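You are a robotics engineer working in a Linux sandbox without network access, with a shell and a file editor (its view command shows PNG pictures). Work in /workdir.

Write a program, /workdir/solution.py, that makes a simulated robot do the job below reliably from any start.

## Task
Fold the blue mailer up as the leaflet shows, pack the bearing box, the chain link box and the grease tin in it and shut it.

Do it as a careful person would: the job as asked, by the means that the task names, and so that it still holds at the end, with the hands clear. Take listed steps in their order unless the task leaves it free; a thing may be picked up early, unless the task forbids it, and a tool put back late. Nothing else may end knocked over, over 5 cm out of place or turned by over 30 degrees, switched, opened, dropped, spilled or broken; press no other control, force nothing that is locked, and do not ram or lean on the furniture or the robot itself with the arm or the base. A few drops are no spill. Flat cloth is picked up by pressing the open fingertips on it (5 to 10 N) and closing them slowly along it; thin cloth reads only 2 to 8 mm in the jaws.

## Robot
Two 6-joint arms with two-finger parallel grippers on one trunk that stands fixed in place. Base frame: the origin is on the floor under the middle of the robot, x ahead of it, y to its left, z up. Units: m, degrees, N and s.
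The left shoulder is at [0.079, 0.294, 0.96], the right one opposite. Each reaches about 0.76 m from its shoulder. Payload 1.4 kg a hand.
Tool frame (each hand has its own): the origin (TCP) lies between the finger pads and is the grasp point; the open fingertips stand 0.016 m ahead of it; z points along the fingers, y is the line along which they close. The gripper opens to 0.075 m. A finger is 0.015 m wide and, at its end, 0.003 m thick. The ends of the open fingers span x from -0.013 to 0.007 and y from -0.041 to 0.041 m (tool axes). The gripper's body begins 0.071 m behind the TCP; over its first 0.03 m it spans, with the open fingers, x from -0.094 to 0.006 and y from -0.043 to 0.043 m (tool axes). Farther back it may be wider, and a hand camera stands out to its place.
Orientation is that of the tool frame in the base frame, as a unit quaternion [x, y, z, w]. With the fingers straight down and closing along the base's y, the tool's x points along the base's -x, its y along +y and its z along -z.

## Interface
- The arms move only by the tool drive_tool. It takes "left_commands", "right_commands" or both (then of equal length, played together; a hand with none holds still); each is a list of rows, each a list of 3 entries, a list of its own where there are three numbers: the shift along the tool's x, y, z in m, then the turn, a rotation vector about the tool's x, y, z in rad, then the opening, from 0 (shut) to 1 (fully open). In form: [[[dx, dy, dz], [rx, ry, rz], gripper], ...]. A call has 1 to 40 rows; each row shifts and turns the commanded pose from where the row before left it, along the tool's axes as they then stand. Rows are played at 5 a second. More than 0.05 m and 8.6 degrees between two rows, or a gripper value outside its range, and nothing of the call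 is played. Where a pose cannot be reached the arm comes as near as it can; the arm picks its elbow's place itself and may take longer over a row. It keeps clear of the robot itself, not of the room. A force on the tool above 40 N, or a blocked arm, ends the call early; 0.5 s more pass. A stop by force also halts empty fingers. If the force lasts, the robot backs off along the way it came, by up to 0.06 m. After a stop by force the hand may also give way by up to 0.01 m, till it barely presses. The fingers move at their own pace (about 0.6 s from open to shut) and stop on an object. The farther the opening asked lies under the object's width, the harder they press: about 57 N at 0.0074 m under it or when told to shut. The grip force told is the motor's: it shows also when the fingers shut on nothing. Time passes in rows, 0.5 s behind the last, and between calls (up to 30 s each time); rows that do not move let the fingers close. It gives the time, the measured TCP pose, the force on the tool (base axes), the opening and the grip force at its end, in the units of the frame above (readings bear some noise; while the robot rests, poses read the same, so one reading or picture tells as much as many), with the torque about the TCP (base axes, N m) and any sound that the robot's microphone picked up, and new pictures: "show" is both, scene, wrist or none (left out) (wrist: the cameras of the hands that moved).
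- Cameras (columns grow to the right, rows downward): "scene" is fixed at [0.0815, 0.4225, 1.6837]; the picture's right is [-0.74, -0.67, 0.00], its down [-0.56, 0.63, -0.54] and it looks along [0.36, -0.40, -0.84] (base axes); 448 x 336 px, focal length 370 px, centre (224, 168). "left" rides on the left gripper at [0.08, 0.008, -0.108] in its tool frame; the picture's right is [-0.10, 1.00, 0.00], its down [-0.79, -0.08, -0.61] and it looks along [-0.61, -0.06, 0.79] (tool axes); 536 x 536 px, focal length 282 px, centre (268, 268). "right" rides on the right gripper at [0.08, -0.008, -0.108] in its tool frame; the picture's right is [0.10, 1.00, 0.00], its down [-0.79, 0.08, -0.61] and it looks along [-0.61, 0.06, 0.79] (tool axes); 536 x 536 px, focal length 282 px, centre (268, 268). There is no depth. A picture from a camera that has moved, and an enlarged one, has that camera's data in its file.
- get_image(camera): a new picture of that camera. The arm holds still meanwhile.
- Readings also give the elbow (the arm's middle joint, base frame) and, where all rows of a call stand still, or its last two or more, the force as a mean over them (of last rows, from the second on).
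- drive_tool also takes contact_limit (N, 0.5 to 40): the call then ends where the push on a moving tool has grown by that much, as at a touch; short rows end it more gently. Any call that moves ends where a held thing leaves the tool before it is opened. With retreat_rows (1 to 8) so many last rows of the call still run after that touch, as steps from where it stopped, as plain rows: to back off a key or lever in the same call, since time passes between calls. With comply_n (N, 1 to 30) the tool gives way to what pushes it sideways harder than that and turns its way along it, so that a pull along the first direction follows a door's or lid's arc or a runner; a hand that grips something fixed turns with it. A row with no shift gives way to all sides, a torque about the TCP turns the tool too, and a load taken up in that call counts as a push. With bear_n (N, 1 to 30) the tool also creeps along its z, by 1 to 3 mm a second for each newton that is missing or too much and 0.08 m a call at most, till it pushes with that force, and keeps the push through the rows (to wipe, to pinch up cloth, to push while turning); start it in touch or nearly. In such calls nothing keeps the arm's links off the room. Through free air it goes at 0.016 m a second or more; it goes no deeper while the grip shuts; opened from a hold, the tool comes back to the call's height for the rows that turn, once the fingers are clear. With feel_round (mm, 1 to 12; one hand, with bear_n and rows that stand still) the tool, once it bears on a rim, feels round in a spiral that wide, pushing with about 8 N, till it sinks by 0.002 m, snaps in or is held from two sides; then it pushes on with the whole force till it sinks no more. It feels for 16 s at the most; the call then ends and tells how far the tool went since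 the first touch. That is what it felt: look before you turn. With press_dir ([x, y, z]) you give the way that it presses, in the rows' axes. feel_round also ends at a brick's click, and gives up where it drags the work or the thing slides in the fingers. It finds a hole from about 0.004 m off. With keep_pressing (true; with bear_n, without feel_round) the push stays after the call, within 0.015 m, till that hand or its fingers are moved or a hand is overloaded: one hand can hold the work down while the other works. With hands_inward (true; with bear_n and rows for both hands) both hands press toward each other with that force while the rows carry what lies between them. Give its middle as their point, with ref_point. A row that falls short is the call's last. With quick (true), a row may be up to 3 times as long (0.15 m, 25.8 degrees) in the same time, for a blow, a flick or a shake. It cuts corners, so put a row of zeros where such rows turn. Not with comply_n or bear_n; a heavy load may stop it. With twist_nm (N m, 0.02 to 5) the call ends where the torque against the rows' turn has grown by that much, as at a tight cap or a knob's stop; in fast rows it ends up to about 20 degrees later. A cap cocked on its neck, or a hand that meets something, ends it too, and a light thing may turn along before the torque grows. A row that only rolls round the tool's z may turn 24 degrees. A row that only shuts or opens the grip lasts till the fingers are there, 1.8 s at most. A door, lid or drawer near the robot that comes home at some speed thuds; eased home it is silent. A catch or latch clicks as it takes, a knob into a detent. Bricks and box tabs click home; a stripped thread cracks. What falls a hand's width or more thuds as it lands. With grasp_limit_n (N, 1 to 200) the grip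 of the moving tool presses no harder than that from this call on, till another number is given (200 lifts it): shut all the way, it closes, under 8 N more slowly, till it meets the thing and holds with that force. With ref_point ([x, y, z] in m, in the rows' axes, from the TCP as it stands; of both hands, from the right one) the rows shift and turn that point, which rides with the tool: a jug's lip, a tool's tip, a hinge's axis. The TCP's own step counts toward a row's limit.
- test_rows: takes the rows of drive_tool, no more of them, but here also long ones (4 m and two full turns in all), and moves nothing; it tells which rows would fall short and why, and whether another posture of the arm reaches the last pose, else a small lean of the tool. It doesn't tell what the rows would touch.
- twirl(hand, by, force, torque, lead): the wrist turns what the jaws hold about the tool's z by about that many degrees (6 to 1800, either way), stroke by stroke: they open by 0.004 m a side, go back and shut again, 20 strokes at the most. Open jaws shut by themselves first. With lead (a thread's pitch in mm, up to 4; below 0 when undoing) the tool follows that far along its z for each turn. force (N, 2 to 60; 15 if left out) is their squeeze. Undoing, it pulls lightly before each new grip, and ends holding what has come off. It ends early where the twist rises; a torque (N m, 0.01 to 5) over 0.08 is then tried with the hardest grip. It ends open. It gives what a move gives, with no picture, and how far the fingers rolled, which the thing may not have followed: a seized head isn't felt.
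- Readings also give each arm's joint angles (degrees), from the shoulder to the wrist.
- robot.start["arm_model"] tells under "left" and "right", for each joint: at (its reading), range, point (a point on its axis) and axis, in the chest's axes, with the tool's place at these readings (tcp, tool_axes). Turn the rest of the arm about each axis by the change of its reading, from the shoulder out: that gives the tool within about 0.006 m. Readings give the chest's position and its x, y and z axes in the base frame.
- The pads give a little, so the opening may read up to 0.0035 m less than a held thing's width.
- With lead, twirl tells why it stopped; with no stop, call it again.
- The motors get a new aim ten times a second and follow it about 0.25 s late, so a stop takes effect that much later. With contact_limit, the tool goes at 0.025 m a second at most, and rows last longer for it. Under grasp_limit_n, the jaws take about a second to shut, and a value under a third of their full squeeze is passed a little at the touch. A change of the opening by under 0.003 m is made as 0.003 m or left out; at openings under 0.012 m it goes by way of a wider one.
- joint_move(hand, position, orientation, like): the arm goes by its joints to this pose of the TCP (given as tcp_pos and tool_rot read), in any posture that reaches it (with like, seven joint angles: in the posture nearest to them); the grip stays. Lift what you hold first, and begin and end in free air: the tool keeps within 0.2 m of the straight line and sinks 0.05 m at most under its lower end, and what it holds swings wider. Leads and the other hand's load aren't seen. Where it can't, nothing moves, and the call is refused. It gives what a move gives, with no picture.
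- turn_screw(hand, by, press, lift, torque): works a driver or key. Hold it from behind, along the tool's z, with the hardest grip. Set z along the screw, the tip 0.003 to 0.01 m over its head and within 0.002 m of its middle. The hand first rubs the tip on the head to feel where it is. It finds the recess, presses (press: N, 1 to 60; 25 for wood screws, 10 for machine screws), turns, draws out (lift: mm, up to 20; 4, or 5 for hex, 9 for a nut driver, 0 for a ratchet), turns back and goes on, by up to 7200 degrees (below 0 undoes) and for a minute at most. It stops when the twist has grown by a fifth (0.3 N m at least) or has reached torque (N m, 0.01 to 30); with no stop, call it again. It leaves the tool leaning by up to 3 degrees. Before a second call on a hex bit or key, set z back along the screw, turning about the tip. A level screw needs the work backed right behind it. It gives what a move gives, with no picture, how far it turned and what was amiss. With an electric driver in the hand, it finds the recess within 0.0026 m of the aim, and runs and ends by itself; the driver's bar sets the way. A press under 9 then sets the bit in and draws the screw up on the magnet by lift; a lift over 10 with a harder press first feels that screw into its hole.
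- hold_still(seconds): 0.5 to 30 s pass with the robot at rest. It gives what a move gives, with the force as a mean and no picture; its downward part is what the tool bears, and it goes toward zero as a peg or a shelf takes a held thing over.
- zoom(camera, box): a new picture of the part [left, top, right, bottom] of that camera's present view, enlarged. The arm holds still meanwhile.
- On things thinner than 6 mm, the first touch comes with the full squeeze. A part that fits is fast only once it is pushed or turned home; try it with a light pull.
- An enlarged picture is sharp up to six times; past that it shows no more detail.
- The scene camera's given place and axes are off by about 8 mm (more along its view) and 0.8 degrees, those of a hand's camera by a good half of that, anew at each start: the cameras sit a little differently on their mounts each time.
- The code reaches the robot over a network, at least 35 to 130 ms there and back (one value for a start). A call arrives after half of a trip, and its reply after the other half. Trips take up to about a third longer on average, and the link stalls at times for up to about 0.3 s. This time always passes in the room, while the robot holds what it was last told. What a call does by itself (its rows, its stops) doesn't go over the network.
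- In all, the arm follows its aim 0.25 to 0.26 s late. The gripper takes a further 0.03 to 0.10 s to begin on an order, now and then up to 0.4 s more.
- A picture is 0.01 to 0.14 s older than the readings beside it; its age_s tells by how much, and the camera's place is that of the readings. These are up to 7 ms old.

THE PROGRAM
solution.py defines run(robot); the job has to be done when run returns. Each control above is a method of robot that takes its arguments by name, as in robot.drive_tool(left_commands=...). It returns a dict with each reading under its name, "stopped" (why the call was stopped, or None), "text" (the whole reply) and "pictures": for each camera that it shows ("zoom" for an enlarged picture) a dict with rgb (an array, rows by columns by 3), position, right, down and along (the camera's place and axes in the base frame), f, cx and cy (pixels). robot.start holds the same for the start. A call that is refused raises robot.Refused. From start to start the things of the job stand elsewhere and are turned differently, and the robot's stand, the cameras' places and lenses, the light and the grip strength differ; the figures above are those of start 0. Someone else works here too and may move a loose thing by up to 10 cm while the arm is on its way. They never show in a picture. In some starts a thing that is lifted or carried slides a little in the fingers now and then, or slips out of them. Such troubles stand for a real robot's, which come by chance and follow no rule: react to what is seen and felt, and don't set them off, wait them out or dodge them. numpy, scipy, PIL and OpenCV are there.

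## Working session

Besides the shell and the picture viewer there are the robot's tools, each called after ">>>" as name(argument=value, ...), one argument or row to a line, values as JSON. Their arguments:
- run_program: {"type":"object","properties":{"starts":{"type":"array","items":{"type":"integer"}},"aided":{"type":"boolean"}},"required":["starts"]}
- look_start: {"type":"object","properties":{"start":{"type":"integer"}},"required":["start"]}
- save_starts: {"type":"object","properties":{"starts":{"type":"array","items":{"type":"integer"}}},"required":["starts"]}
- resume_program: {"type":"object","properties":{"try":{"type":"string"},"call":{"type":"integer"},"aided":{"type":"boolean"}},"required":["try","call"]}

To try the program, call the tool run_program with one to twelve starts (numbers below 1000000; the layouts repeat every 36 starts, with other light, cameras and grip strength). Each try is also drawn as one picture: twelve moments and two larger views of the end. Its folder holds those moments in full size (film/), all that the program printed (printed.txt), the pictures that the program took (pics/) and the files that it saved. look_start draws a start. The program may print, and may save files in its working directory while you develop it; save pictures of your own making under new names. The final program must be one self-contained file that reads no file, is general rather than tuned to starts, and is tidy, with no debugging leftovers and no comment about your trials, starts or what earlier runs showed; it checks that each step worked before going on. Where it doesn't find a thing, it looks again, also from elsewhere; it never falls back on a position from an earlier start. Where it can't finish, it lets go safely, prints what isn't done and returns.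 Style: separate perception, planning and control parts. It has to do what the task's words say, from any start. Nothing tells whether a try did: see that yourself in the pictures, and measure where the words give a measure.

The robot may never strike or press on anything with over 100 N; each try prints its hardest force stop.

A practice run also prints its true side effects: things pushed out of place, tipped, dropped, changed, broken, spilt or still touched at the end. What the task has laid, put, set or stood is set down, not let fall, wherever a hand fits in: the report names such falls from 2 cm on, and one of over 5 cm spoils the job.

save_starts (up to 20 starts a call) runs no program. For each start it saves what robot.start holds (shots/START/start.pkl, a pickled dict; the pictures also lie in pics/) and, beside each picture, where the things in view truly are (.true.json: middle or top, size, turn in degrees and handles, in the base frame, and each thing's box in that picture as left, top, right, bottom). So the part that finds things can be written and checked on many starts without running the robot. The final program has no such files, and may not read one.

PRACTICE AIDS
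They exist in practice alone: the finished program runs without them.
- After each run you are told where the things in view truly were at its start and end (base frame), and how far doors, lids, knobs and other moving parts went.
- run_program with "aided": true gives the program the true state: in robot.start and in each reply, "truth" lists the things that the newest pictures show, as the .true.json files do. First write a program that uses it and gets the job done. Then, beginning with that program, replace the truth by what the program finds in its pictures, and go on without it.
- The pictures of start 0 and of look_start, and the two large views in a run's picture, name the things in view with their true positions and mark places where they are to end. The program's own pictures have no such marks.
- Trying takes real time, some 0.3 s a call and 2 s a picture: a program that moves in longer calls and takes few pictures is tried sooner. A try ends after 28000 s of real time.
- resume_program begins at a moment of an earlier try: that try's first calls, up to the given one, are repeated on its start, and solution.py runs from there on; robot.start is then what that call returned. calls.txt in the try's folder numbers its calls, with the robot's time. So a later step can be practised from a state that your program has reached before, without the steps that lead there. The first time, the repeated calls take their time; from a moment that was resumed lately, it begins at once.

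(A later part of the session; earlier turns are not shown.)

```bash
cd /workdir; wc -l dev/[a-w]_*.py dev/x_dev.py dev/z1.py; cat dev/mk.sh; cat dev/z1.py | tail -40; ls
```

```text
   122 dev/a_base.py
   190 dev/b_model.py
    26 dev/b_spares.py
   148 dev/c_arm.py
   422 dev/d_see.py
    82 dev/d_spares.py
   270 dev/e_plan.py
   558 dev/e_strokes.py
    45 dev/e_tpack.py
   111 dev/e_ulid.py
   222 dev/f_ctl.py
   474 dev/g_job.py
   121 dev/g_kpack.py
    46 dev/g_llid.py
   150 dev/x_dev.py
    12 dev/z1.py
  2999 total
cd /workdir; cat dev/[a-w]_*.py dev/x_dev.py "$@" > solution.py; python3 -m py_compile solution.py
@around(Worker,'play')
def _(plain,job,hand,stroke,*parts):
    kind=stroke.design.func.__name__ if stroke.design else 'shut_stroke' if 'lid' in stroke.handled else ''
    if kind not in ('roll_stroke','seat_stroke','tuck_in_stroke','shut_stroke','tuck_bend_stroke'): return plain(job,hand,stroke,*parts)
    for name in parts or stroke.parts:
        steps=stroke.parts[name]
        n=7 if (kind,name) in (('roll_stroke','sweep'),('tuck_in_stroke','work')) else 99
        for i in range(0,len(steps),n):
            s=copy(stroke); s.parts={name:steps[i:i+n]}; plain(job,hand,s,name); T=true_angles(job.body.robot); sd=side_of(hand)
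            keys=[sided(k,sd) for k in ('outer','top','inner')]+['front','back'] if kind[:4] in 'rollseat' else ['lid','tuck','wing_left','wing_right','back']
            if name not in ('ease','relax','approach','release'): log('     >',kind[:6],name,[round(v) for v in (steps[i:i+n][-1].bends or {}).values()],err(job.body,hand),'| T',*['%.0f'%T.get(k,-99) for k in keys])
Job.TRIES=3
__pycache__
dev
dev_080
dev_085
dev_089
dev_093
dev_094
pics
runs
shots
solution.py
start0
tmp
```

```bash
cd /workdir; sh dev/mk.sh dev/z1.py; cp -r dev dev_095; wc solution.py
```

```text
  2999  17767 150889 solution.py
```

>>> run_program(
  starts=[38,42,49,51,56,64,71,67],
  aided=true,
)

```text
start 38: the program ran to its end; ended at 1479 s after 532 calls; force stops 0; side effects: none; picture: runs/095_start38/film.png
truly, at the start (base frame, m): blue mailer middle [0.441, 0.263, 0.741], turned -69.0 degrees; bearing box middle [0.427, -0.133, 0.752], turned 98.0 degrees; blue mailer inside top [0.445, 0.264, 0.743], turned -69.0 degrees; chain link box middle [0.501, -0.128, 0.752], turned 91.0 degrees; grease tin middle [0.573, -0.123, 0.753], turned 94.0 degrees; blue mailer front wall middle [0.359, 0.232, 0.741], turned to 0.0 degrees (shut 90.0, open 0.0); blue mailer left front ear middle [0.32, 0.34, 0.741], turned to -0.0 degrees (shut 90.0, open 0.0); blue mailer right front ear middle [0.401, 0.125, 0.741], turned to -0.0 degrees (shut 90.0, open 0.0); blue mailer left outer wall middle [0.398, 0.38, 0.741], turned to -0.0 degrees (shut 90.0, open 0.0); blue mailer right outer wall middle [0.485, 0.146, 0.741], turned to -0.0 degrees (shut 90.0, open 0.0); blue mailer left wall top middle [0.385, 0.413, 0.741], turned to 0.0 degrees (shut 90.0, open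 0.0); blue mailer back wall middle [0.524, 0.294, 0.741], turned to -0.0 degrees (shut 90.0, open 0.0); blue mailer right wall top middle [0.498, 0.113, 0.741], turned to 0.0 degrees (shut 90.0, open 0.0); blue mailer left inner wall middle [0.373, 0.445, 0.741], turned to 0.0 degrees (shut 90.0, open 0.0); blue mailer left back ear middle [0.482, 0.401, 0.741], turned to 0.0 degrees (shut 90.0, open 0.0); blue mailer right inner wall middle [0.51, 0.081, 0.741], turned to 0.0 degrees (shut 90.0, open 0.0)
truly, at the end (base frame, m): blue mailer left wall top middle [0.427, 0.201, 0.804], turned to 93.6 degrees (shut 90.0, open 0.0); blue mailer left front ear middle [0.397, 0.212, 0.772], turned to 89.5 degrees (shut 90.0, open 0.0); blue mailer left outer wall middle [0.428, 0.204, 0.773], turned to 89.6 degrees (shut 90.0, open 0.0); spares tray middle [0.501, -0.128, 0.745], turned 94.0 degrees; blue mailer left lid wing middle [0.425, 0.193, 0.78], turned to 89.0 degrees (shut 90.0, open 0.0); blue mailer left inner wall middle [0.425, 0.197, 0.773], turned to 85.8 degrees (shut 90.0, open 0.0); blue mailer front wall middle [0.341, 0.137, 0.773], turned to 89.3 degrees (shut 90.0, open 0.0); blue mailer tuck flap middle [0.344, 0.136, 0.773], turned to 89.0 degrees (shut 90.0, open 0.0); blue mailer right wall top middle [0.362, 0.032, 0.805], turned to 80.8 degrees (shut 90.0, open 0.0); blue mailer lid middle [0.395, 0.116, 0.803], turned to 90.6 degrees (shut 90.0, open 0.0); blue mailer right outer wall middle [0.361, 0.029, 0.773], turned to 89.6 degrees (shut 90.0, open 0.0); blue mailer right inner wall middle [0.363, 0.036, 0.775], turned to 98.5 degrees (shut 90.0, open 0.0); blue mailer right lid wing middle [0.366, 0.04, 0.78], turned to 92.1 degrees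 (shut 90.0, open 0.0)
truly, parts that move: blue mailer front wall turns from 90 (shut) to 0 (open) degrees: 0 at the start, 0 to 149.5 on the way, 89.3 at the end; blue mailer left front ear turns from 90 (shut) to 0 (open) degrees: -0 at the start, -32 to 168.2 on the way, 89.5 at the end; blue mailer right front ear turns from 90 (shut) to 0 (open) degrees: -0 at the start, -29.1 to 167.9 on the way, 89.5 at the end; blue mailer left outer wall turns from 90 (shut) to 0 (open) degrees: -0 at the start, -0 to 90.4 on the way, 89.6 at the end; blue mailer right outer wall turns from 90 (shut) to 0 (open) degrees: -0 at the start, -3.8 to 90.4 on the way, 89.6 at the end; blue mailer left wall top turns from 90 (shut) to 0 (open) degrees: 0 at the start, -0.1 to 99.5 on the way, 93.6 at the end; blue mailer back wall turns from 90 (shut) to 0 (open) degrees: -0 at the start, -0 to 149.7 on the way, 91.1 at the end; blue mailer right wall top turns from 90 (shut) to 0 (open) degrees: 0 at the start, -0.6 to 98.5 on the way, 80.8 at the end

start 42: the program ran to its end; ended at 1464 s after 522 calls; force stops 1, the hardest at 57 N; side effects: none; picture: runs/095_start42/film.png
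truly, at the start (base frame, m): blue mailer middle [0.473, 0.274, 0.741], turned -62.0 degrees; bearing box middle [0.553, -0.098, 0.752], turned -95.0 degrees; blue mailer inside top [0.477, 0.276, 0.743], turned -62.0 degrees; chain link box middle [0.48, -0.086, 0.752], turned -102.0 degrees; grease tin middle [0.409, -0.074, 0.753], turned -99.0 degrees; blue mailer left front ear middle [0.343, 0.334, 0.741], turned to -0.0 degrees (shut 90.0, open 0.0); blue mailer front wall middle [0.396, 0.232, 0.741], turned to 0.0 degrees (shut 90.0, open 0.0); blue mailer left outer wall middle [0.414, 0.384, 0.741], turned to -0.0 degrees (shut 90.0, open 0.0); blue mailer right front ear middle [0.452, 0.132, 0.741], turned to -0.0 degrees (shut 90.0, open 0.0); blue mailer left wall top middle [0.398, 0.415, 0.741], turned to 0.0 degrees (shut 90.0, open 0.0); blue mailer left inner wall middle [0.381, 0.445, 0.741], turned to 0.0 degrees (shut 90.0, open 0.0); blue mailer right outer wall middle [0.533, 0.164, 0.741], turned to -0.0 degrees (shut 90.0, open 0.0); blue mailer left back ear middle [0.495, 0.416, 0.741], turned to 0.0 degrees (shut 90.0, open 0.0); blue mailer back wall middle [0.551, 0.316, 0.741], turned to -0.0 degrees (shut 90.0, open 0.0); blue mailer right wall top middle [0.549, 0.133, 0.741], turned to 0.0 degrees (shut 90.0, open 0.0); blue mailer right inner wall middle [0.566, 0.103, 0.741], turned to 0.0 degrees (shut 90.0, open 0.0)
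truly, at the end (base frame, m): blue mailer middle [0.394, 0.121, 0.741], turned -110.0 degrees; blue mailer left wall top middle [0.425, 0.205, 0.805], turned to 80.0 degrees (shut 90.0, open 0.0); blue mailer left front ear middle [0.395, 0.216, 0.772], turned to 89.5 degrees (shut 90.0, open 0.0); blue mailer left outer wall middle [0.426, 0.208, 0.773], turned to 89.6 degrees (shut 90.0, open 0.0); blue mailer left lid wing middle [0.423, 0.197, 0.779], turned to 90.7 degrees (shut 90.0, open 0.0); blue mailer left inner wall middle [0.423, 0.202, 0.775], turned to 99.3 degrees (shut 90.0, open 0.0); spares tray middle [0.48, -0.084, 0.745], turned -100.0 degrees; blue mailer front wall middle [0.34, 0.14, 0.773], turned to 89.3 degrees (shut 90.0, open 0.0); blue mailer tuck flap middle [0.343, 0.139, 0.773], turned to 88.7 degrees (shut 90.0, open 0.0); blue mailer right wall top middle [0.363, 0.036, 0.805], turned to 81.8 degrees (shut 90.0, open 0.0); blue mailer lid middle [0.394, 0.12, 0.803], turned to 90.9 degrees (shut 90.0, open 0.0); blue mailer right outer wall middle [0.362, 0.033, 0.773], turned to 89.6 degrees (shut 90.0, open 0.0); blue mailer right inner wall middle [0.364, 0.039, 0.774], turned to 97.5 degrees (shut 90.0, open 0.0); blue mailer right lid wing middle [0.366, 0.043, 0.779], turned to 89.1 degrees (shut 90.0, open 0.0)
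truly, parts that move: blue mailer left front ear turns from 90 (shut) to 0 (open) degrees: -0 at the start, -24.8 to 172 on the way, 89.5 at the end; blue mailer front wall turns from 90 (shut) to 0 (open) degrees: 0 at the start, 0 to 150.5 on the way, 89.3 at the end; blue mailer left outer wall turns from 90 (shut) to 0 (open) degrees: -0 at the start, -0 to 90.4 on the way, 89.6 at the end; blue mailer right front ear turns from 90 (shut) to 0 (open) degrees: -0 at the start, -32.3 to 170.5 on the way, 89.5 at the end; blue mailer left wall top turns from 90 (shut) to 0 (open) degrees: 0 at the start, -0.3 to 99.4 on the way, 80 at the end; blue mailer left inner wall turns from 90 (shut) to 0 (open) degrees: 0 at the start, -0.2 to 108.5 on the way, 99.3 at the end; blue mailer right outer wall turns from 90 (shut) to 0 (open) degrees: -0 at the start, -7 to 90.4 on the way, 89.6 at the end; blue mailer left back ear turns from 90 (shut) to 0 (open) degrees: 0 at the start, -57.8 to 161 on the way, 89.5 at the end

start 49: the program ran to its end; ended at 1396 s after 502 calls; force stops 0; side effects: none; picture: runs/095_start49/film.png
truly, at the start (base frame, m): blue mailer middle [0.456, 0.28, 0.741], turned -110.0 degrees; bearing box middle [0.411, -0.231, 0.752], turned 179.0 degrees; blue mailer inside top [0.46, 0.279, 0.743], turned -110.0 degrees; chain link box middle [0.418, -0.157, 0.752], turned 172.0 degrees; grease tin middle [0.424, -0.085, 0.753], turned 175.0 degrees; blue mailer right front ear middle [0.335, 0.202, 0.741], turned to -0.0 degrees (shut 90.0, open 0.0); blue mailer right outer wall middle [0.413, 0.163, 0.741], turned to -0.0 degrees (shut 90.0, open 0.0); blue mailer right wall top middle [0.401, 0.13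, 0.741], turned to 0.0 degrees (shut 90.0, open 0.0); blue mailer front wall middle [0.373, 0.311, 0.741], turned to 0.0 degrees (shut 90.0, open 0.0); blue mailer right inner wall middle [0.389, 0.098, 0.741], turned to 0.0 degrees (shut 90.0, open 0.0); spares tray middle [0.418, -0.157, 0.745], turned 175.0 degrees; blue mailer right back ear middle [0.497, 0.142, 0.741], turned to 0.0 degrees (shut 90.0, open 0.0); blue mailer back wall middle [0.539, 0.25, 0.741], turned to -0.0 degrees (shut 90.0, open 0.0); blue mailer left front ear middle [0.414, 0.418, 0.741], turned to -0.0 degrees (shut 90.0, open 0.0); blue mailer left outer wall middle [0.499, 0.398, 0.741], turned to -0.0 degrees (shut 90.0, open 0.0); blue mailer right lid wing middle [0.583, 0.121, 0.741], turned to 0.0 degrees (shut 90.0, open 0.0)
truly, at the end (base frame, m): spares tray middle [0.419, -0.157, 0.745], turned 175.0 degrees; blue mailer left wall top middle [0.427, 0.2, 0.805], turned to 82.2 degrees (shut 90.0, open 0.0); blue mailer left front ear middle [0.397, 0.211, 0.772], turned to 89.5 degrees (shut 90.0, open 0.0); blue mailer left outer wall middle [0.428, 0.203, 0.773], turned to 89.6 degrees (shut 90.0, open 0.0); blue mailer left lid wing middle [0.425, 0.192, 0.779], turned to 89.1 degrees (shut 90.0, open 0.0); blue mailer left inner wall middle [0.426, 0.196, 0.774], turned to 97.1 degrees (shut 90.0, open 0.0); blue mailer right wall top middle [0.363, 0.031, 0.805], turned to 80.0 degrees (shut 90.0, open 0.0); blue mailer front wall middle [0.342, 0.136, 0.773], turned to 89.3 degrees (shut 90.0, open 0.0); blue mailer tuck flap middle [0.345, 0.135, 0.772], turned to 88.3 degrees (shut 90.0, open 0.0); blue mailer right outer wall middle [0.362, 0.028, 0.773],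 turned to 89.6 degrees (shut 90.0, open 0.0); blue mailer right inner wall middle [0.364, 0.035, 0.775], turned to 99.3 degrees (shut 90.0, open 0.0); blue mailer lid middle [0.395, 0.115, 0.802], turned to 91.3 degrees (shut 90.0, open 0.0)
truly, parts that move: blue mailer right front ear turns from 90 (shut) to 0 (open) degrees: -0 at the start, -34 to 167.9 on the way, 89.5 at the end; blue mailer right outer wall turns from 90 (shut) to 0 (open) degrees: -0 at the start, -2.5 to 90.5 on the way, 89.6 at the end; blue mailer right wall top turns from 90 (shut) to 0 (open) degrees: 0 at the start, -0.7 to 94.9 on the way, 80 at the end; blue mailer front wall turns from 90 (shut) to 0 (open) degrees: 0 at the start, 0 to 151 on the way, 89.3 at the end; blue mailer right inner wall turns from 90 (shut) to 0 (open) degrees: 0 at the start, -0.8 to 110.5 on the way, 99.3 at the end; blue mailer right back ear turns from 90 (shut) to 0 (open) degrees: 0 at the start, -37.9 to 168.3 on the way, 89.5 at the end; blue mailer back wall turns from 90 (shut) to 0 (open) degrees: -0 at the start, -0 to 150.5 on the way, 91 at the end; blue mailer left front ear turns from 90 (shut) to 0 (open) degrees: -0 at the start, -36.9 to 167.4 on the way, 89.5 at the end

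start 51: the program ran to its end; ended at 1530 s after 552 calls; force stops 0; side effects: none; picture: runs/095_start51/film.png
truly, at the start (base frame, m): blue mailer middle [0.479, 0.129, 0.741], turned -71.0 degrees; bearing box middle [0.529, -0.41, 0.752], turned -170.0 degrees; blue mailer inside top [0.483, 0.131, 0.743], turned -71.0 degrees; chain link box middle [0.521, -0.337, 0.752], turned -177.0 degrees; grease tin middle [0.513, -0.265, 0.753], turned -174.0 degrees; blue mailer front wall middle [0.396, 0.101, 0.741], turned to 0.0 degrees (shut 90.0, open 0.0); blue mailer left front ear middle [0.36, 0.211, 0.741], turned to -0.0 degrees (shut 90.0, open 0.0); blue mailer right front ear middle [0.434, -0.007, 0.741], turned to -0.0 degrees (shut 90.0, open 0.0); blue mailer left outer wall middle [0.439, 0.248, 0.741], turned to -0.0 degrees (shut 90.0, open 0.0); blue mailer right outer wall middle [0.519, 0.011, 0.741], turned to -0.0 degrees (shut 90.0, open 0.0); blue mailer left wall top middle [0.428, 0.281, 0.741], turned to 0.0 degrees (shut 90.0, open 0.0); blue mailer right wall top middle [0.53, -0.022, 0.741], turned to 0.0 degrees (shut 90.0, open 0.0); blue mailer left inner wall middle [0.417, 0.313, 0.741], turned to 0.0 degrees (shut 90.0, open 0.0); blue mailer right inner wall middle [0.541, -0.055, 0.741], turned to 0.0 degrees (shut 90.0, open 0.0); blue mailer back wall middle [0.563, 0.157, 0.741], turned to -0.0 degrees (shut 90.0, open 0.0); blue mailer left back ear middle [0.525, 0.266, 0.741], turned to 0.0 degrees (shut 90.0, open 0.0)
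truly, at the end (base frame, m): blue mailer middle [0.397, 0.119, 0.741], turned -110.0 degrees; spares tray middle [0.521, -0.337, 0.745], turned -174.0 degrees; blue mailer left wall top middle [0.428, 0.203, 0.805], turned to 82.3 degrees (shut 90.0, open 0.0); blue mailer left front ear middle [0.398, 0.214, 0.772], turned to 89.5 degrees (shut 90.0, open 0.0); blue mailer left outer wall middle [0.429, 0.206, 0.773], turned to 89.6 degrees (shut 90.0, open 0.0); blue mailer left lid wing middle [0.427, 0.195, 0.779], turned to 89.1 degrees (shut 90.0, open 0.0); blue mailer left inner wall middle [0.427, 0.2, 0.774], turned to 96.9 degrees (shut 90.0, open 0.0); blue mailer right wall top middle [0.365, 0.034, 0.805], turned to 79.8 degrees (shut 90.0, open 0.0); blue mailer front wall middle [0.344, 0.138, 0.773], turned to 89.4 degrees (shut 90.0, open 0.0); blue mailer tuck flap middle [0.346, 0.137, 0.772], turned to 88.1 degrees (shut 90.0, open 0.0); blue mailer lid middle [0.397, 0.118, 0.802], turned to 91.5 degrees (shut 90.0, open 0.0); blue mailer right outer wall middle [0.364, 0.031, 0.773], turned to 89.6 degrees (shut 90.0, open 0.0); blue mailer right inner wall middle [0.367, 0.038, 0.775], turned to 99.4 degrees (shut 90.0, open 0.0)
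truly, parts that move: blue mailer front wall turns from 90 (shut) to 0 (open) degrees: 0 at the start, 0 to 149.4 on the way, 89.4 at the end; blue mailer left front ear turns from 90 (shut) to 0 (open) degrees: -0 at the start, -25.3 to 169.8 on the way, 89.5 at the end; blue mailer right front ear turns from 90 (shut) to 0 (open) degrees: -0 at the start, -28.9 to 171.1 on the way, 89.5 at the end; blue mailer left outer wall turns from 90 (shut) to 0 (open) degrees: -0 at the start, -0.3 to 90.4 on the way, 89.6 at the end; blue mailer right outer wall turns from 90 (shut) to 0 (open) degrees: -0 at the start, -2.6 to 90.5 on the way, 89.6 at the end; blue mailer left wall top turns from 90 (shut) to 0 (open) degrees: 0 at the start, -0.3 to 99.1 on the way, 82.3 at the end; blue mailer right wall top turns from 90 (shut) to 0 (open) degrees: 0 at the start, -0.4 to 93.9 on the way, 79.8 at the end; blue mailer left inner wall turns from 90 (shut) to 0 (open) degrees: 0 at the start, -0.3 to 106.3 on the way, 96.9 at the end

start 56: the program ran to its end; ended at 1678 s after 597 calls; force stops 0; side effects: none; picture: runs/095_start56/film.png
truly, at the start (base frame, m): blue mailer middle [0.495, 0.094, 0.741], turned -66.0 degrees; bearing box middle [0.513, -0.352, 0.752], turned -165.0 degrees; blue mailer inside top [0.499, 0.096, 0.743], turned -66.0 degrees; chain link box middle [0.499, -0.279, 0.752], turned -172.0 degrees; grease tin middle [0.485, -0.209, 0.753], turned -169.0 degrees; spares tray middle [0.499, -0.279, 0.745], turned -169.0 degrees; blue mailer left front ear middle [0.37, 0.164, 0.741], turned to -0.0 degrees (shut 90.0, open 0.0); blue mailer front wall middle [0.415, 0.059, 0.741], turned to 0.0 degrees (shut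 90.0, open 0.0); blue mailer right front ear middle [0.462, -0.046, 0.741], turned to -0.0 degrees (shut 90.0, open 0.0); blue mailer left outer wall middle [0.445, 0.208, 0.741], turned to -0.0 degrees (shut 90.0, open 0.0); blue mailer left wall top middle [0.431, 0.24, 0.741], turned to 0.0 degrees (shut 90.0, open 0.0); blue mailer left inner wall middle [0.417, 0.272, 0.741], turned to 0.0 degrees (shut 90.0, open 0.0); blue mailer right outer wall middle [0.546, -0.02, 0.741], turned to -0.0 degrees (shut 90.0, open 0.0); blue mailer right inner wall middle [0.574, -0.084, 0.741], turned to 0.0 degrees (shut 90.0, open 0.0); blue mailer left back ear middle [0.528, 0.234, 0.741], turned to 0.0 degrees (shut 90.0, open 0.0); blue mailer right wall top middle [0.56, -0.052, 0.741], turned to 0.0 degrees (shut 90.0, open 0.0)
truly, at the end (base frame, m): blue mailer middle [0.365, 0.127, 0.741], turned -88.0 degrees; bearing box middle [0.513, -0.352, 0.752], turned -165.0 degrees; blue mailer inside top [0.369, 0.127, 0.743], turned -88.0 degrees; chain link box middle [0.367, 0.125, 0.751], turned -180.0 degrees; grease tin middle [0.485, -0.209, 0.753], turned -169.0 degrees; blue mailer left lid wing middle [0.421, 0.234, 0.86], turned to 0.0 degrees (shut 90.0, open 0.0); blue mailer left wall top middle [0.363, 0.217, 0.805], turned to 80.7 degrees (shut 90.0, open 0.0); spares tray middle [0.499, -0.279, 0.745], turned -169.0 degrees; blue mailer left outer wall middle [0.363, 0.221, 0.773], turned to 89.6 degrees (shut 90.0, open 0.0); blue mailer left inner wall middle [0.363, 0.214, 0.775], turned to 98.6 degrees (shut 90.0, open 0.0); blue mailer tuck flap middle [0.426, 0.129, 0.942], turned to -0.0 degrees (shut 90.0, open 0.0); blue mailer lid middle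 [0.424, 0.129, 0.859], turned to -0.6 degrees (shut 90.0, open 0.0); blue mailer right lid wing middle [0.427, 0.024, 0.86], turned to 0.0 degrees (shut 90.0, open 0.0); blue mailer front wall middle [0.308, 0.126, 0.773], turned to 89.3 degrees (shut 90.0, open 0.0); blue mailer right wall top middle [0.368, 0.037, 0.805], turned to 81.9 degrees (shut 90.0, open 0.0); blue mailer back wall middle [0.422, 0.129, 0.773], turned to 89.3 degrees (shut 90.0, open 0.0)
truly, parts that move: blue mailer left front ear turns from 90 (shut) to 0 (open) degrees: -0 at the start, -33.7 to 170.2 on the way, 89.5 at the end; blue mailer front wall turns from 90 (shut) to 0 (open) degrees: 0 at the start, 0 to 149.9 on the way, 89.3 at the end; blue mailer right front ear turns from 90 (shut) to 0 (open) degrees: -0 at the start, -30.7 to 169.9 on the way, 89.5 at the end; blue mailer left outer wall turns from 90 (shut) to 0 (open) degrees: -0 at the start, -0 to 90.4 on the way, 89.6 at the end; blue mailer left wall top turns from 90 (shut) to 0 (open) degrees: 0 at the start, -0.1 to 99.5 on the way, 80.7 at the end; blue mailer left inner wall turns from 90 (shut) to 0 (open) degrees: 0 at the start, 0 to 106.6 on the way, 98.6 at the end; blue mailer right outer wall turns from 90 (shut) to 0 (open) degrees: -0 at the start, -2.8 to 90.4 on the way, 89.6 at the end; blue mailer right inner wall turns from 90 (shut) to 0 (open) degrees: 0 at the start, -0.2 to 112.3 on the way, 98 at the end
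Stopped: there is no room to take the bearing box.
Not done: pack the spares
Not done: bend the lid's right wing
Not done: bend the lid's left wing
Not done: bend the tuck flap
Not done: shut the lid

start 64: the program ran to its end; ended at 1410 s after 496 calls; force stops 0; side effects: none; picture: runs/095_start64/film.png
truly, at the start (base frame, m): blue mailer middle [0.485, 0.222, 0.741], turned -107.0 degrees; bearing box middle [0.487, -0.245, 0.752], turned -178.0 degrees; blue mailer inside top [0.489, 0.221, 0.743], turned -107.0 degrees; chain link box middle [0.49, -0.171, 0.752], turned 175.0 degrees; grease tin middle [0.493, -0.099, 0.753], turned 178.0 degrees; blue mailer right front ear middle [0.368, 0.139, 0.741], turned to -0.0 degrees (shut 90.0, open 0.0); blue mailer front wall middle [0.401, 0.248, 0.741], turned to 0.0 degrees (shut 90.0, open 0.0); blue mailer right outer wall middle [0.447, 0.103, 0.741], turned to -0.0 degrees (shut 90.0, open 0.0); blue mailer right wall top middle [0.437, 0.07, 0.741], turned to 0.0 degrees (shut 90.0, open 0.0); blue mailer right inner wall middle [0.427, 0.037, 0.741], turned to 0.0 degrees (shut 90.0, open 0.0); blue mailer right back ear middle [0.533, 0.086, 0.741], turned to 0.0 degrees (shut 90.0, open 0.0); blue mailer left front ear middle [0.437, 0.358, 0.741], turned to -0.0 degrees (shut 90.0, open 0.0); blue mailer back wall middle [0.569, 0.196, 0.741], turned to -0.0 degrees (shut 90.0, open 0.0); blue mailer left outer wall middle [0.522, 0.341, 0.741], turned to -0.0 degrees (shut 90.0, open 0.0); blue mailer right lid wing middle [0.62, 0.069, 0.741], turned to 0.0 degrees (shut 90.0, open 0.0); blue mailer left wall top middle [0.533, 0.375, 0.741], turned to 0.0 degrees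 (shut 90.0, open 0.0)
truly, at the end (base frame, m): spares tray middle [0.491, -0.171, 0.745], turned 177.0 degrees; blue mailer left wall top middle [0.429, 0.202, 0.804], turned to 93.7 degrees (shut 90.0, open 0.0); blue mailer left front ear middle [0.4, 0.213, 0.772], turned to 89.6 degrees (shut 90.0, open 0.0); blue mailer left outer wall middle [0.431, 0.205, 0.773], turned to 89.6 degrees (shut 90.0, open 0.0); blue mailer left lid wing middle [0.428, 0.195, 0.779], turned to 89.0 degrees (shut 90.0, open 0.0); blue mailer left inner wall middle [0.428, 0.199, 0.773], turned to 85.7 degrees (shut 90.0, open 0.0); blue mailer right wall top middle [0.367, 0.033, 0.805], turned to 80.6 degrees (shut 90.0, open 0.0); blue mailer front wall middle [0.345, 0.137, 0.773], turned to 89.3 degrees (shut 90.0, open 0.0); blue mailer tuck flap middle [0.348, 0.136, 0.772], turned to 88.5 degrees (shut 90.0, open 0.0); blue mailer right outer wall middle [0.366, 0.03, 0.773], turned to 89.6 degrees (shut 90.0, open 0.0); blue mailer right inner wall middle [0.368, 0.037, 0.775], turned to 98.6 degrees (shut 90.0, open 0.0); blue mailer right lid wing middle [0.371, 0.04, 0.779], turned to 90.0 degrees (shut 90.0, open 0.0); blue mailer lid middle [0.399, 0.117, 0.802], turned to 91.1 degrees (shut 90.0, open 0.0); mailer leaflet middle [0.695, -0.177, 0.873], turned -86.0 degrees
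truly, parts that move: blue mailer right front ear turns from 90 (shut) to 0 (open) degrees: -0 at the start, -38.3 to 164.5 on the way, 89.5 at the end; blue mailer front wall turns from 90 (shut) to 0 (open) degrees: 0 at the start, 0 to 152.3 on the way, 89.3 at the end; blue mailer right outer wall turns from 90 (shut) to 0 (open) degrees: -0 at the start, -2.1 to 90.4 on the way, 89.6 at the end; blue mailer right wall top turns from 90 (shut) to 0 (open) degrees: 0 at the start, -0.3 to 93 on the way, 80.6 at the end; blue mailer right inner wall turns from 90 (shut) to 0 (open) degrees: 0 at the start, -0.4 to 108.1 on the way, 98.6 at the end; blue mailer right back ear turns from 90 (shut) to 0 (open) degrees: 0 at the start, -36.7 to 167.1 on the way, 89.5 at the end; blue mailer left front ear turns from 90 (shut) to 0 (open) degrees: -0 at the start, -24.9 to 170.3 on the way, 89.6 at the end; blue mailer back wall turns from 90 (shut) to 0 (open) degrees: -0 at the start, -0 to 150.3 on the way, 91.1 at the end

start 71: the program ran to its end; ended at 1336 s after 478 calls; force stops 0; side effects: none; picture: runs/095_start71/film.png
truly, at the start (base frame, m): blue mailer middle [0.461, 0.076, 0.741], turned -94.0 degrees; bearing box middle [0.414, -0.27, 0.752], turned 94.0 degrees; blue mailer inside top [0.465, 0.076, 0.743], turned -94.0 degrees; chain link box middle [0.488, -0.269, 0.752], turned 87.0 degrees; grease tin middle [0.56, -0.269, 0.753], turned 90.0 degrees; blue mailer front wall middle [0.373, 0.081, 0.741], turned to 0.0 degrees (shut 90.0, open 0.0); blue mailer right front ear middle [0.367, -0.033, 0.741], turned to -0.0 degrees (shut 90.0, open 0.0); spares tray middle [0.488, -0.269, 0.745], turned 90.0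 degrees; blue mailer right inner wall middle [0.449, -0.118, 0.741], turned to 0.0 degrees (shut 90.0, open 0.0); blue mailer right wall top middle [0.451, -0.084, 0.741], turned to 0.0 degrees (shut 90.0, open 0.0); blue mailer left front ear middle [0.381, 0.196, 0.741], turned to -0.0 degrees (shut 90.0, open 0.0); blue mailer right outer wall middle [0.453, -0.049, 0.741], turned to -0.0 degrees (shut 90.0, open 0.0); blue mailer left outer wall middle [0.468, 0.201, 0.741], turned to -0.0 degrees (shut 90.0, open 0.0); blue mailer right back ear middle [0.54, -0.044, 0.741], turned to 0.0 degrees (shut 90.0, open 0.0); blue mailer back wall middle [0.549, 0.071, 0.741], turned to -0.0 degrees (shut 90.0, open 0.0); blue mailer left wall top middle [0.471, 0.236, 0.741], turned to 0.0 degrees (shut 90.0, open 0.0)
truly, at the end (base frame, m): blue mailer middle [0.393, 0.117, 0.741], turned -111.0 degrees; spares tray middle [0.488, -0.269, 0.745], turned 90.0 degrees; blue mailer left wall top middle [0.425, 0.201, 0.805], turned to 81.0 degrees (shut 90.0, open 0.0); blue mailer left front ear middle [0.396, 0.212, 0.772], turned to 89.5 degrees (shut 90.0, open 0.0); blue mailer left outer wall middle [0.427, 0.204, 0.773], turned to 89.6 degrees (shut 90.0, open 0.0); blue mailer left lid wing middle [0.424, 0.194, 0.779], turned to 89.1 degrees (shut 90.0, open 0.0); blue mailer left inner wall middle [0.424, 0.198, 0.775], turned to 98.3 degrees (shut 90.0, open 0.0); blue mailer right wall top middle [0.361, 0.033, 0.805], turned to 82.0 degrees (shut 90.0, open 0.0); blue mailer front wall middle [0.34, 0.137, 0.773], turned to 89.4 degrees (shut 90.0, open 0.0); blue mailer tuck flap middle [0.343, 0.136, 0.772], turned to 88.3 degrees (shut 90.0, open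 0.0); blue mailer right outer wall middle [0.36, 0.029, 0.773], turned to 89.6 degrees (shut 90.0, open 0.0); blue mailer right inner wall middle [0.363, 0.036, 0.774], turned to 97.3 degrees (shut 90.0, open 0.0); blue mailer lid middle [0.394, 0.117, 0.802], turned to 91.3 degrees (shut 90.0, open 0.0)
truly, parts that move: blue mailer front wall turns from 90 (shut) to 0 (open) degrees: 0 at the start, 0 to 151.6 on the way, 89.4 at the end; blue mailer right front ear turns from 90 (shut) to 0 (open) degrees: -0 at the start, -36.1 to 170.5 on the way, 89.5 at the end; blue mailer right inner wall turns from 90 (shut) to 0 (open) degrees: 0 at the start, 0 to 108.2 on the way, 97.3 at the end; blue mailer right wall top turns from 90 (shut) to 0 (open) degrees: 0 at the start, -0.2 to 99.3 on the way, 82 at the end; blue mailer left front ear turns from 90 (shut) to 0 (open) degrees: -0 at the start, -39.1 to 168.7 on the way, 89.5 at the end; blue mailer right outer wall turns from 90 (shut) to 0 (open) degrees: -0 at the start, -3.1 to 90.4 on the way, 89.6 at the end; blue mailer left outer wall turns from 90 (shut) to 0 (open) degrees: -0 at the start, -0 to 90.4 on the way, 89.6 at the end; blue mailer right back ear turns from 90 (shut) to 0 (open) degrees: 0 at the start, -34.6 to 167.7 on the way, 89.5 at the end

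start 67: the program ran to its end; ended at 1574 s after 549 calls; force stops 0; side effects: none; picture: runs/095_start67/film.png
truly, at the start (base frame, m): blue mailer middle [0.421, 0.239, 0.741], turned -75.0 degrees; bearing box middle [0.397, -0.113, 0.752], turned 2.0 degrees; blue mailer inside top [0.425, 0.24, 0.743], turned -75.0 degrees; chain link box middle [0.394, -0.187, 0.752], turned -5.0 degrees; grease tin middle [0.391, -0.259, 0.753], turned -2.0 degrees; spares tray middle [0.394, -0.187, 0.745], turned -2.0 degrees; blue mailer right front ear middle [0.368, 0.105, 0.741], turned to -0.0 degrees (shut 90.0, open 0.0); blue mailer front wall middle [0.337, 0.216, 0.741], turned to 0.0 degrees (shut 90.0, open 0.0); blue mailer right outer wall middle [0.454, 0.119, 0.741], turned to -0.0 degrees (shut 90.0, open 0.0); blue mailer right wall top middle [0.464, 0.085, 0.741], turned to 0.0 degrees (shut 90.0, open 0.0); blue mailer right inner wall middle [0.473, 0.052, 0.741], turned to 0.0 degrees (shut 90.0, open 0.0); blue mailer left front ear middle [0.307, 0.327, 0.741], turned to -0.0 degrees (shut 90.0, open 0.0); blue mailer right back ear middle [0.535, 0.151, 0.741], turned to 0.0 degrees (shut 90.0, open 0.0); mailer leaflet middle [0.617, -0.223, 0.873], turned -92.0 degrees; blue mailer back wall middle [0.506, 0.263, 0.741], turned to -0.0 degrees (shut 90.0, open 0.0); blue mailer left outer wall middle [0.388, 0.36, 0.741], turned to -0.0 degrees (shut 90.0, open 0.0)
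truly, at the end (base frame, m): blue mailer middle [0.398, 0.12, 0.741], turned -110.0 degrees; spares tray middle [0.394, -0.187, 0.745], turned -2.0 degrees; blue mailer left wall top middle [0.429, 0.205, 0.805], turned to 80.6 degrees (shut 90.0, open 0.0); blue mailer left front ear middle [0.399, 0.215, 0.772], turned to 89.5 degrees (shut 90.0, open 0.0); mailer leaflet middle [0.617, -0.223, 0.873], turned -92.0 degrees; blue mailer left outer wall middle [0.43, 0.208, 0.773], turned to 89.6 degrees (shut 90.0, open 0.0); blue mailer left inner wall middle [0.427, 0.201, 0.775], turned to 98.6 degrees (shut 90.0, open 0.0); blue mailer left lid wing middle [0.426, 0.194, 0.779], turned to 96.3 degrees (shut 90.0, open 0.0); blue mailer front wall middle [0.344, 0.139, 0.773], turned to 89.4 degrees (shut 90.0, open 0.0); blue mailer tuck flap middle [0.347, 0.138, 0.772], turned to 88.4 degrees (shut 90.0, open 0.0); blue mailer right wall top middle [0.367, 0.035, 0.805], turned to 81.7 degrees (shut 90.0, open 0.0); blue mailer lid middle [0.398, 0.12, 0.802], turned to 91.2 degrees (shut 90.0, open 0.0); blue mailer right outer wall middle [0.366, 0.032, 0.773], turned to 89.6 degrees (shut 90.0, open 0.0); blue mailer right inner wall middle [0.368, 0.039, 0.775], turned to 97.6 degrees (shut 90.0, open 0.0); blue mailer right lid wing middle [0.37, 0.042, 0.779], turned to 89.1 degrees (shut 90.0, open 0.0)
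truly, parts that move: blue mailer right front ear turns from 90 (shut) to 0 (open) degrees: -0 at the start, -34.3 to 169.8 on the way, 89.5 at the end; blue mailer front wall turns from 90 (shut) to 0 (open) degrees: 0 at the start, 0 to 151 on the way, 89.4 at the end; blue mailer right outer wall turns from 90 (shut) to 0 (open) degrees: -0 at the start, -3.4 to 90.5 on the way, 89.6 at the end; blue mailer right wall top turns from 90 (shut) to 0 (open) degrees: 0 at the start, -0.3 to 99.2 on the way, 81.7 at the end; blue mailer right inner wall turns from 90 (shut) to 0 (open) degrees: 0 at the start, 0 to 108.2 on the way, 97.6 at the end; blue mailer left front ear turns from 90 (shut) to 0 (open) degrees: -0 at the start, -37.3 to 169.5 on the way, 89.5 at the end; blue mailer right back ear turns from 90 (shut) to 0 (open) degrees: 0 at the start, -35.3 to 172 on the way, 89.5 at the end; blue mailer back wall turns from 90 (shut) to 0 (open) degrees: -0 at the start, -0 to 91.2 on the way, 90.9 at the end
```

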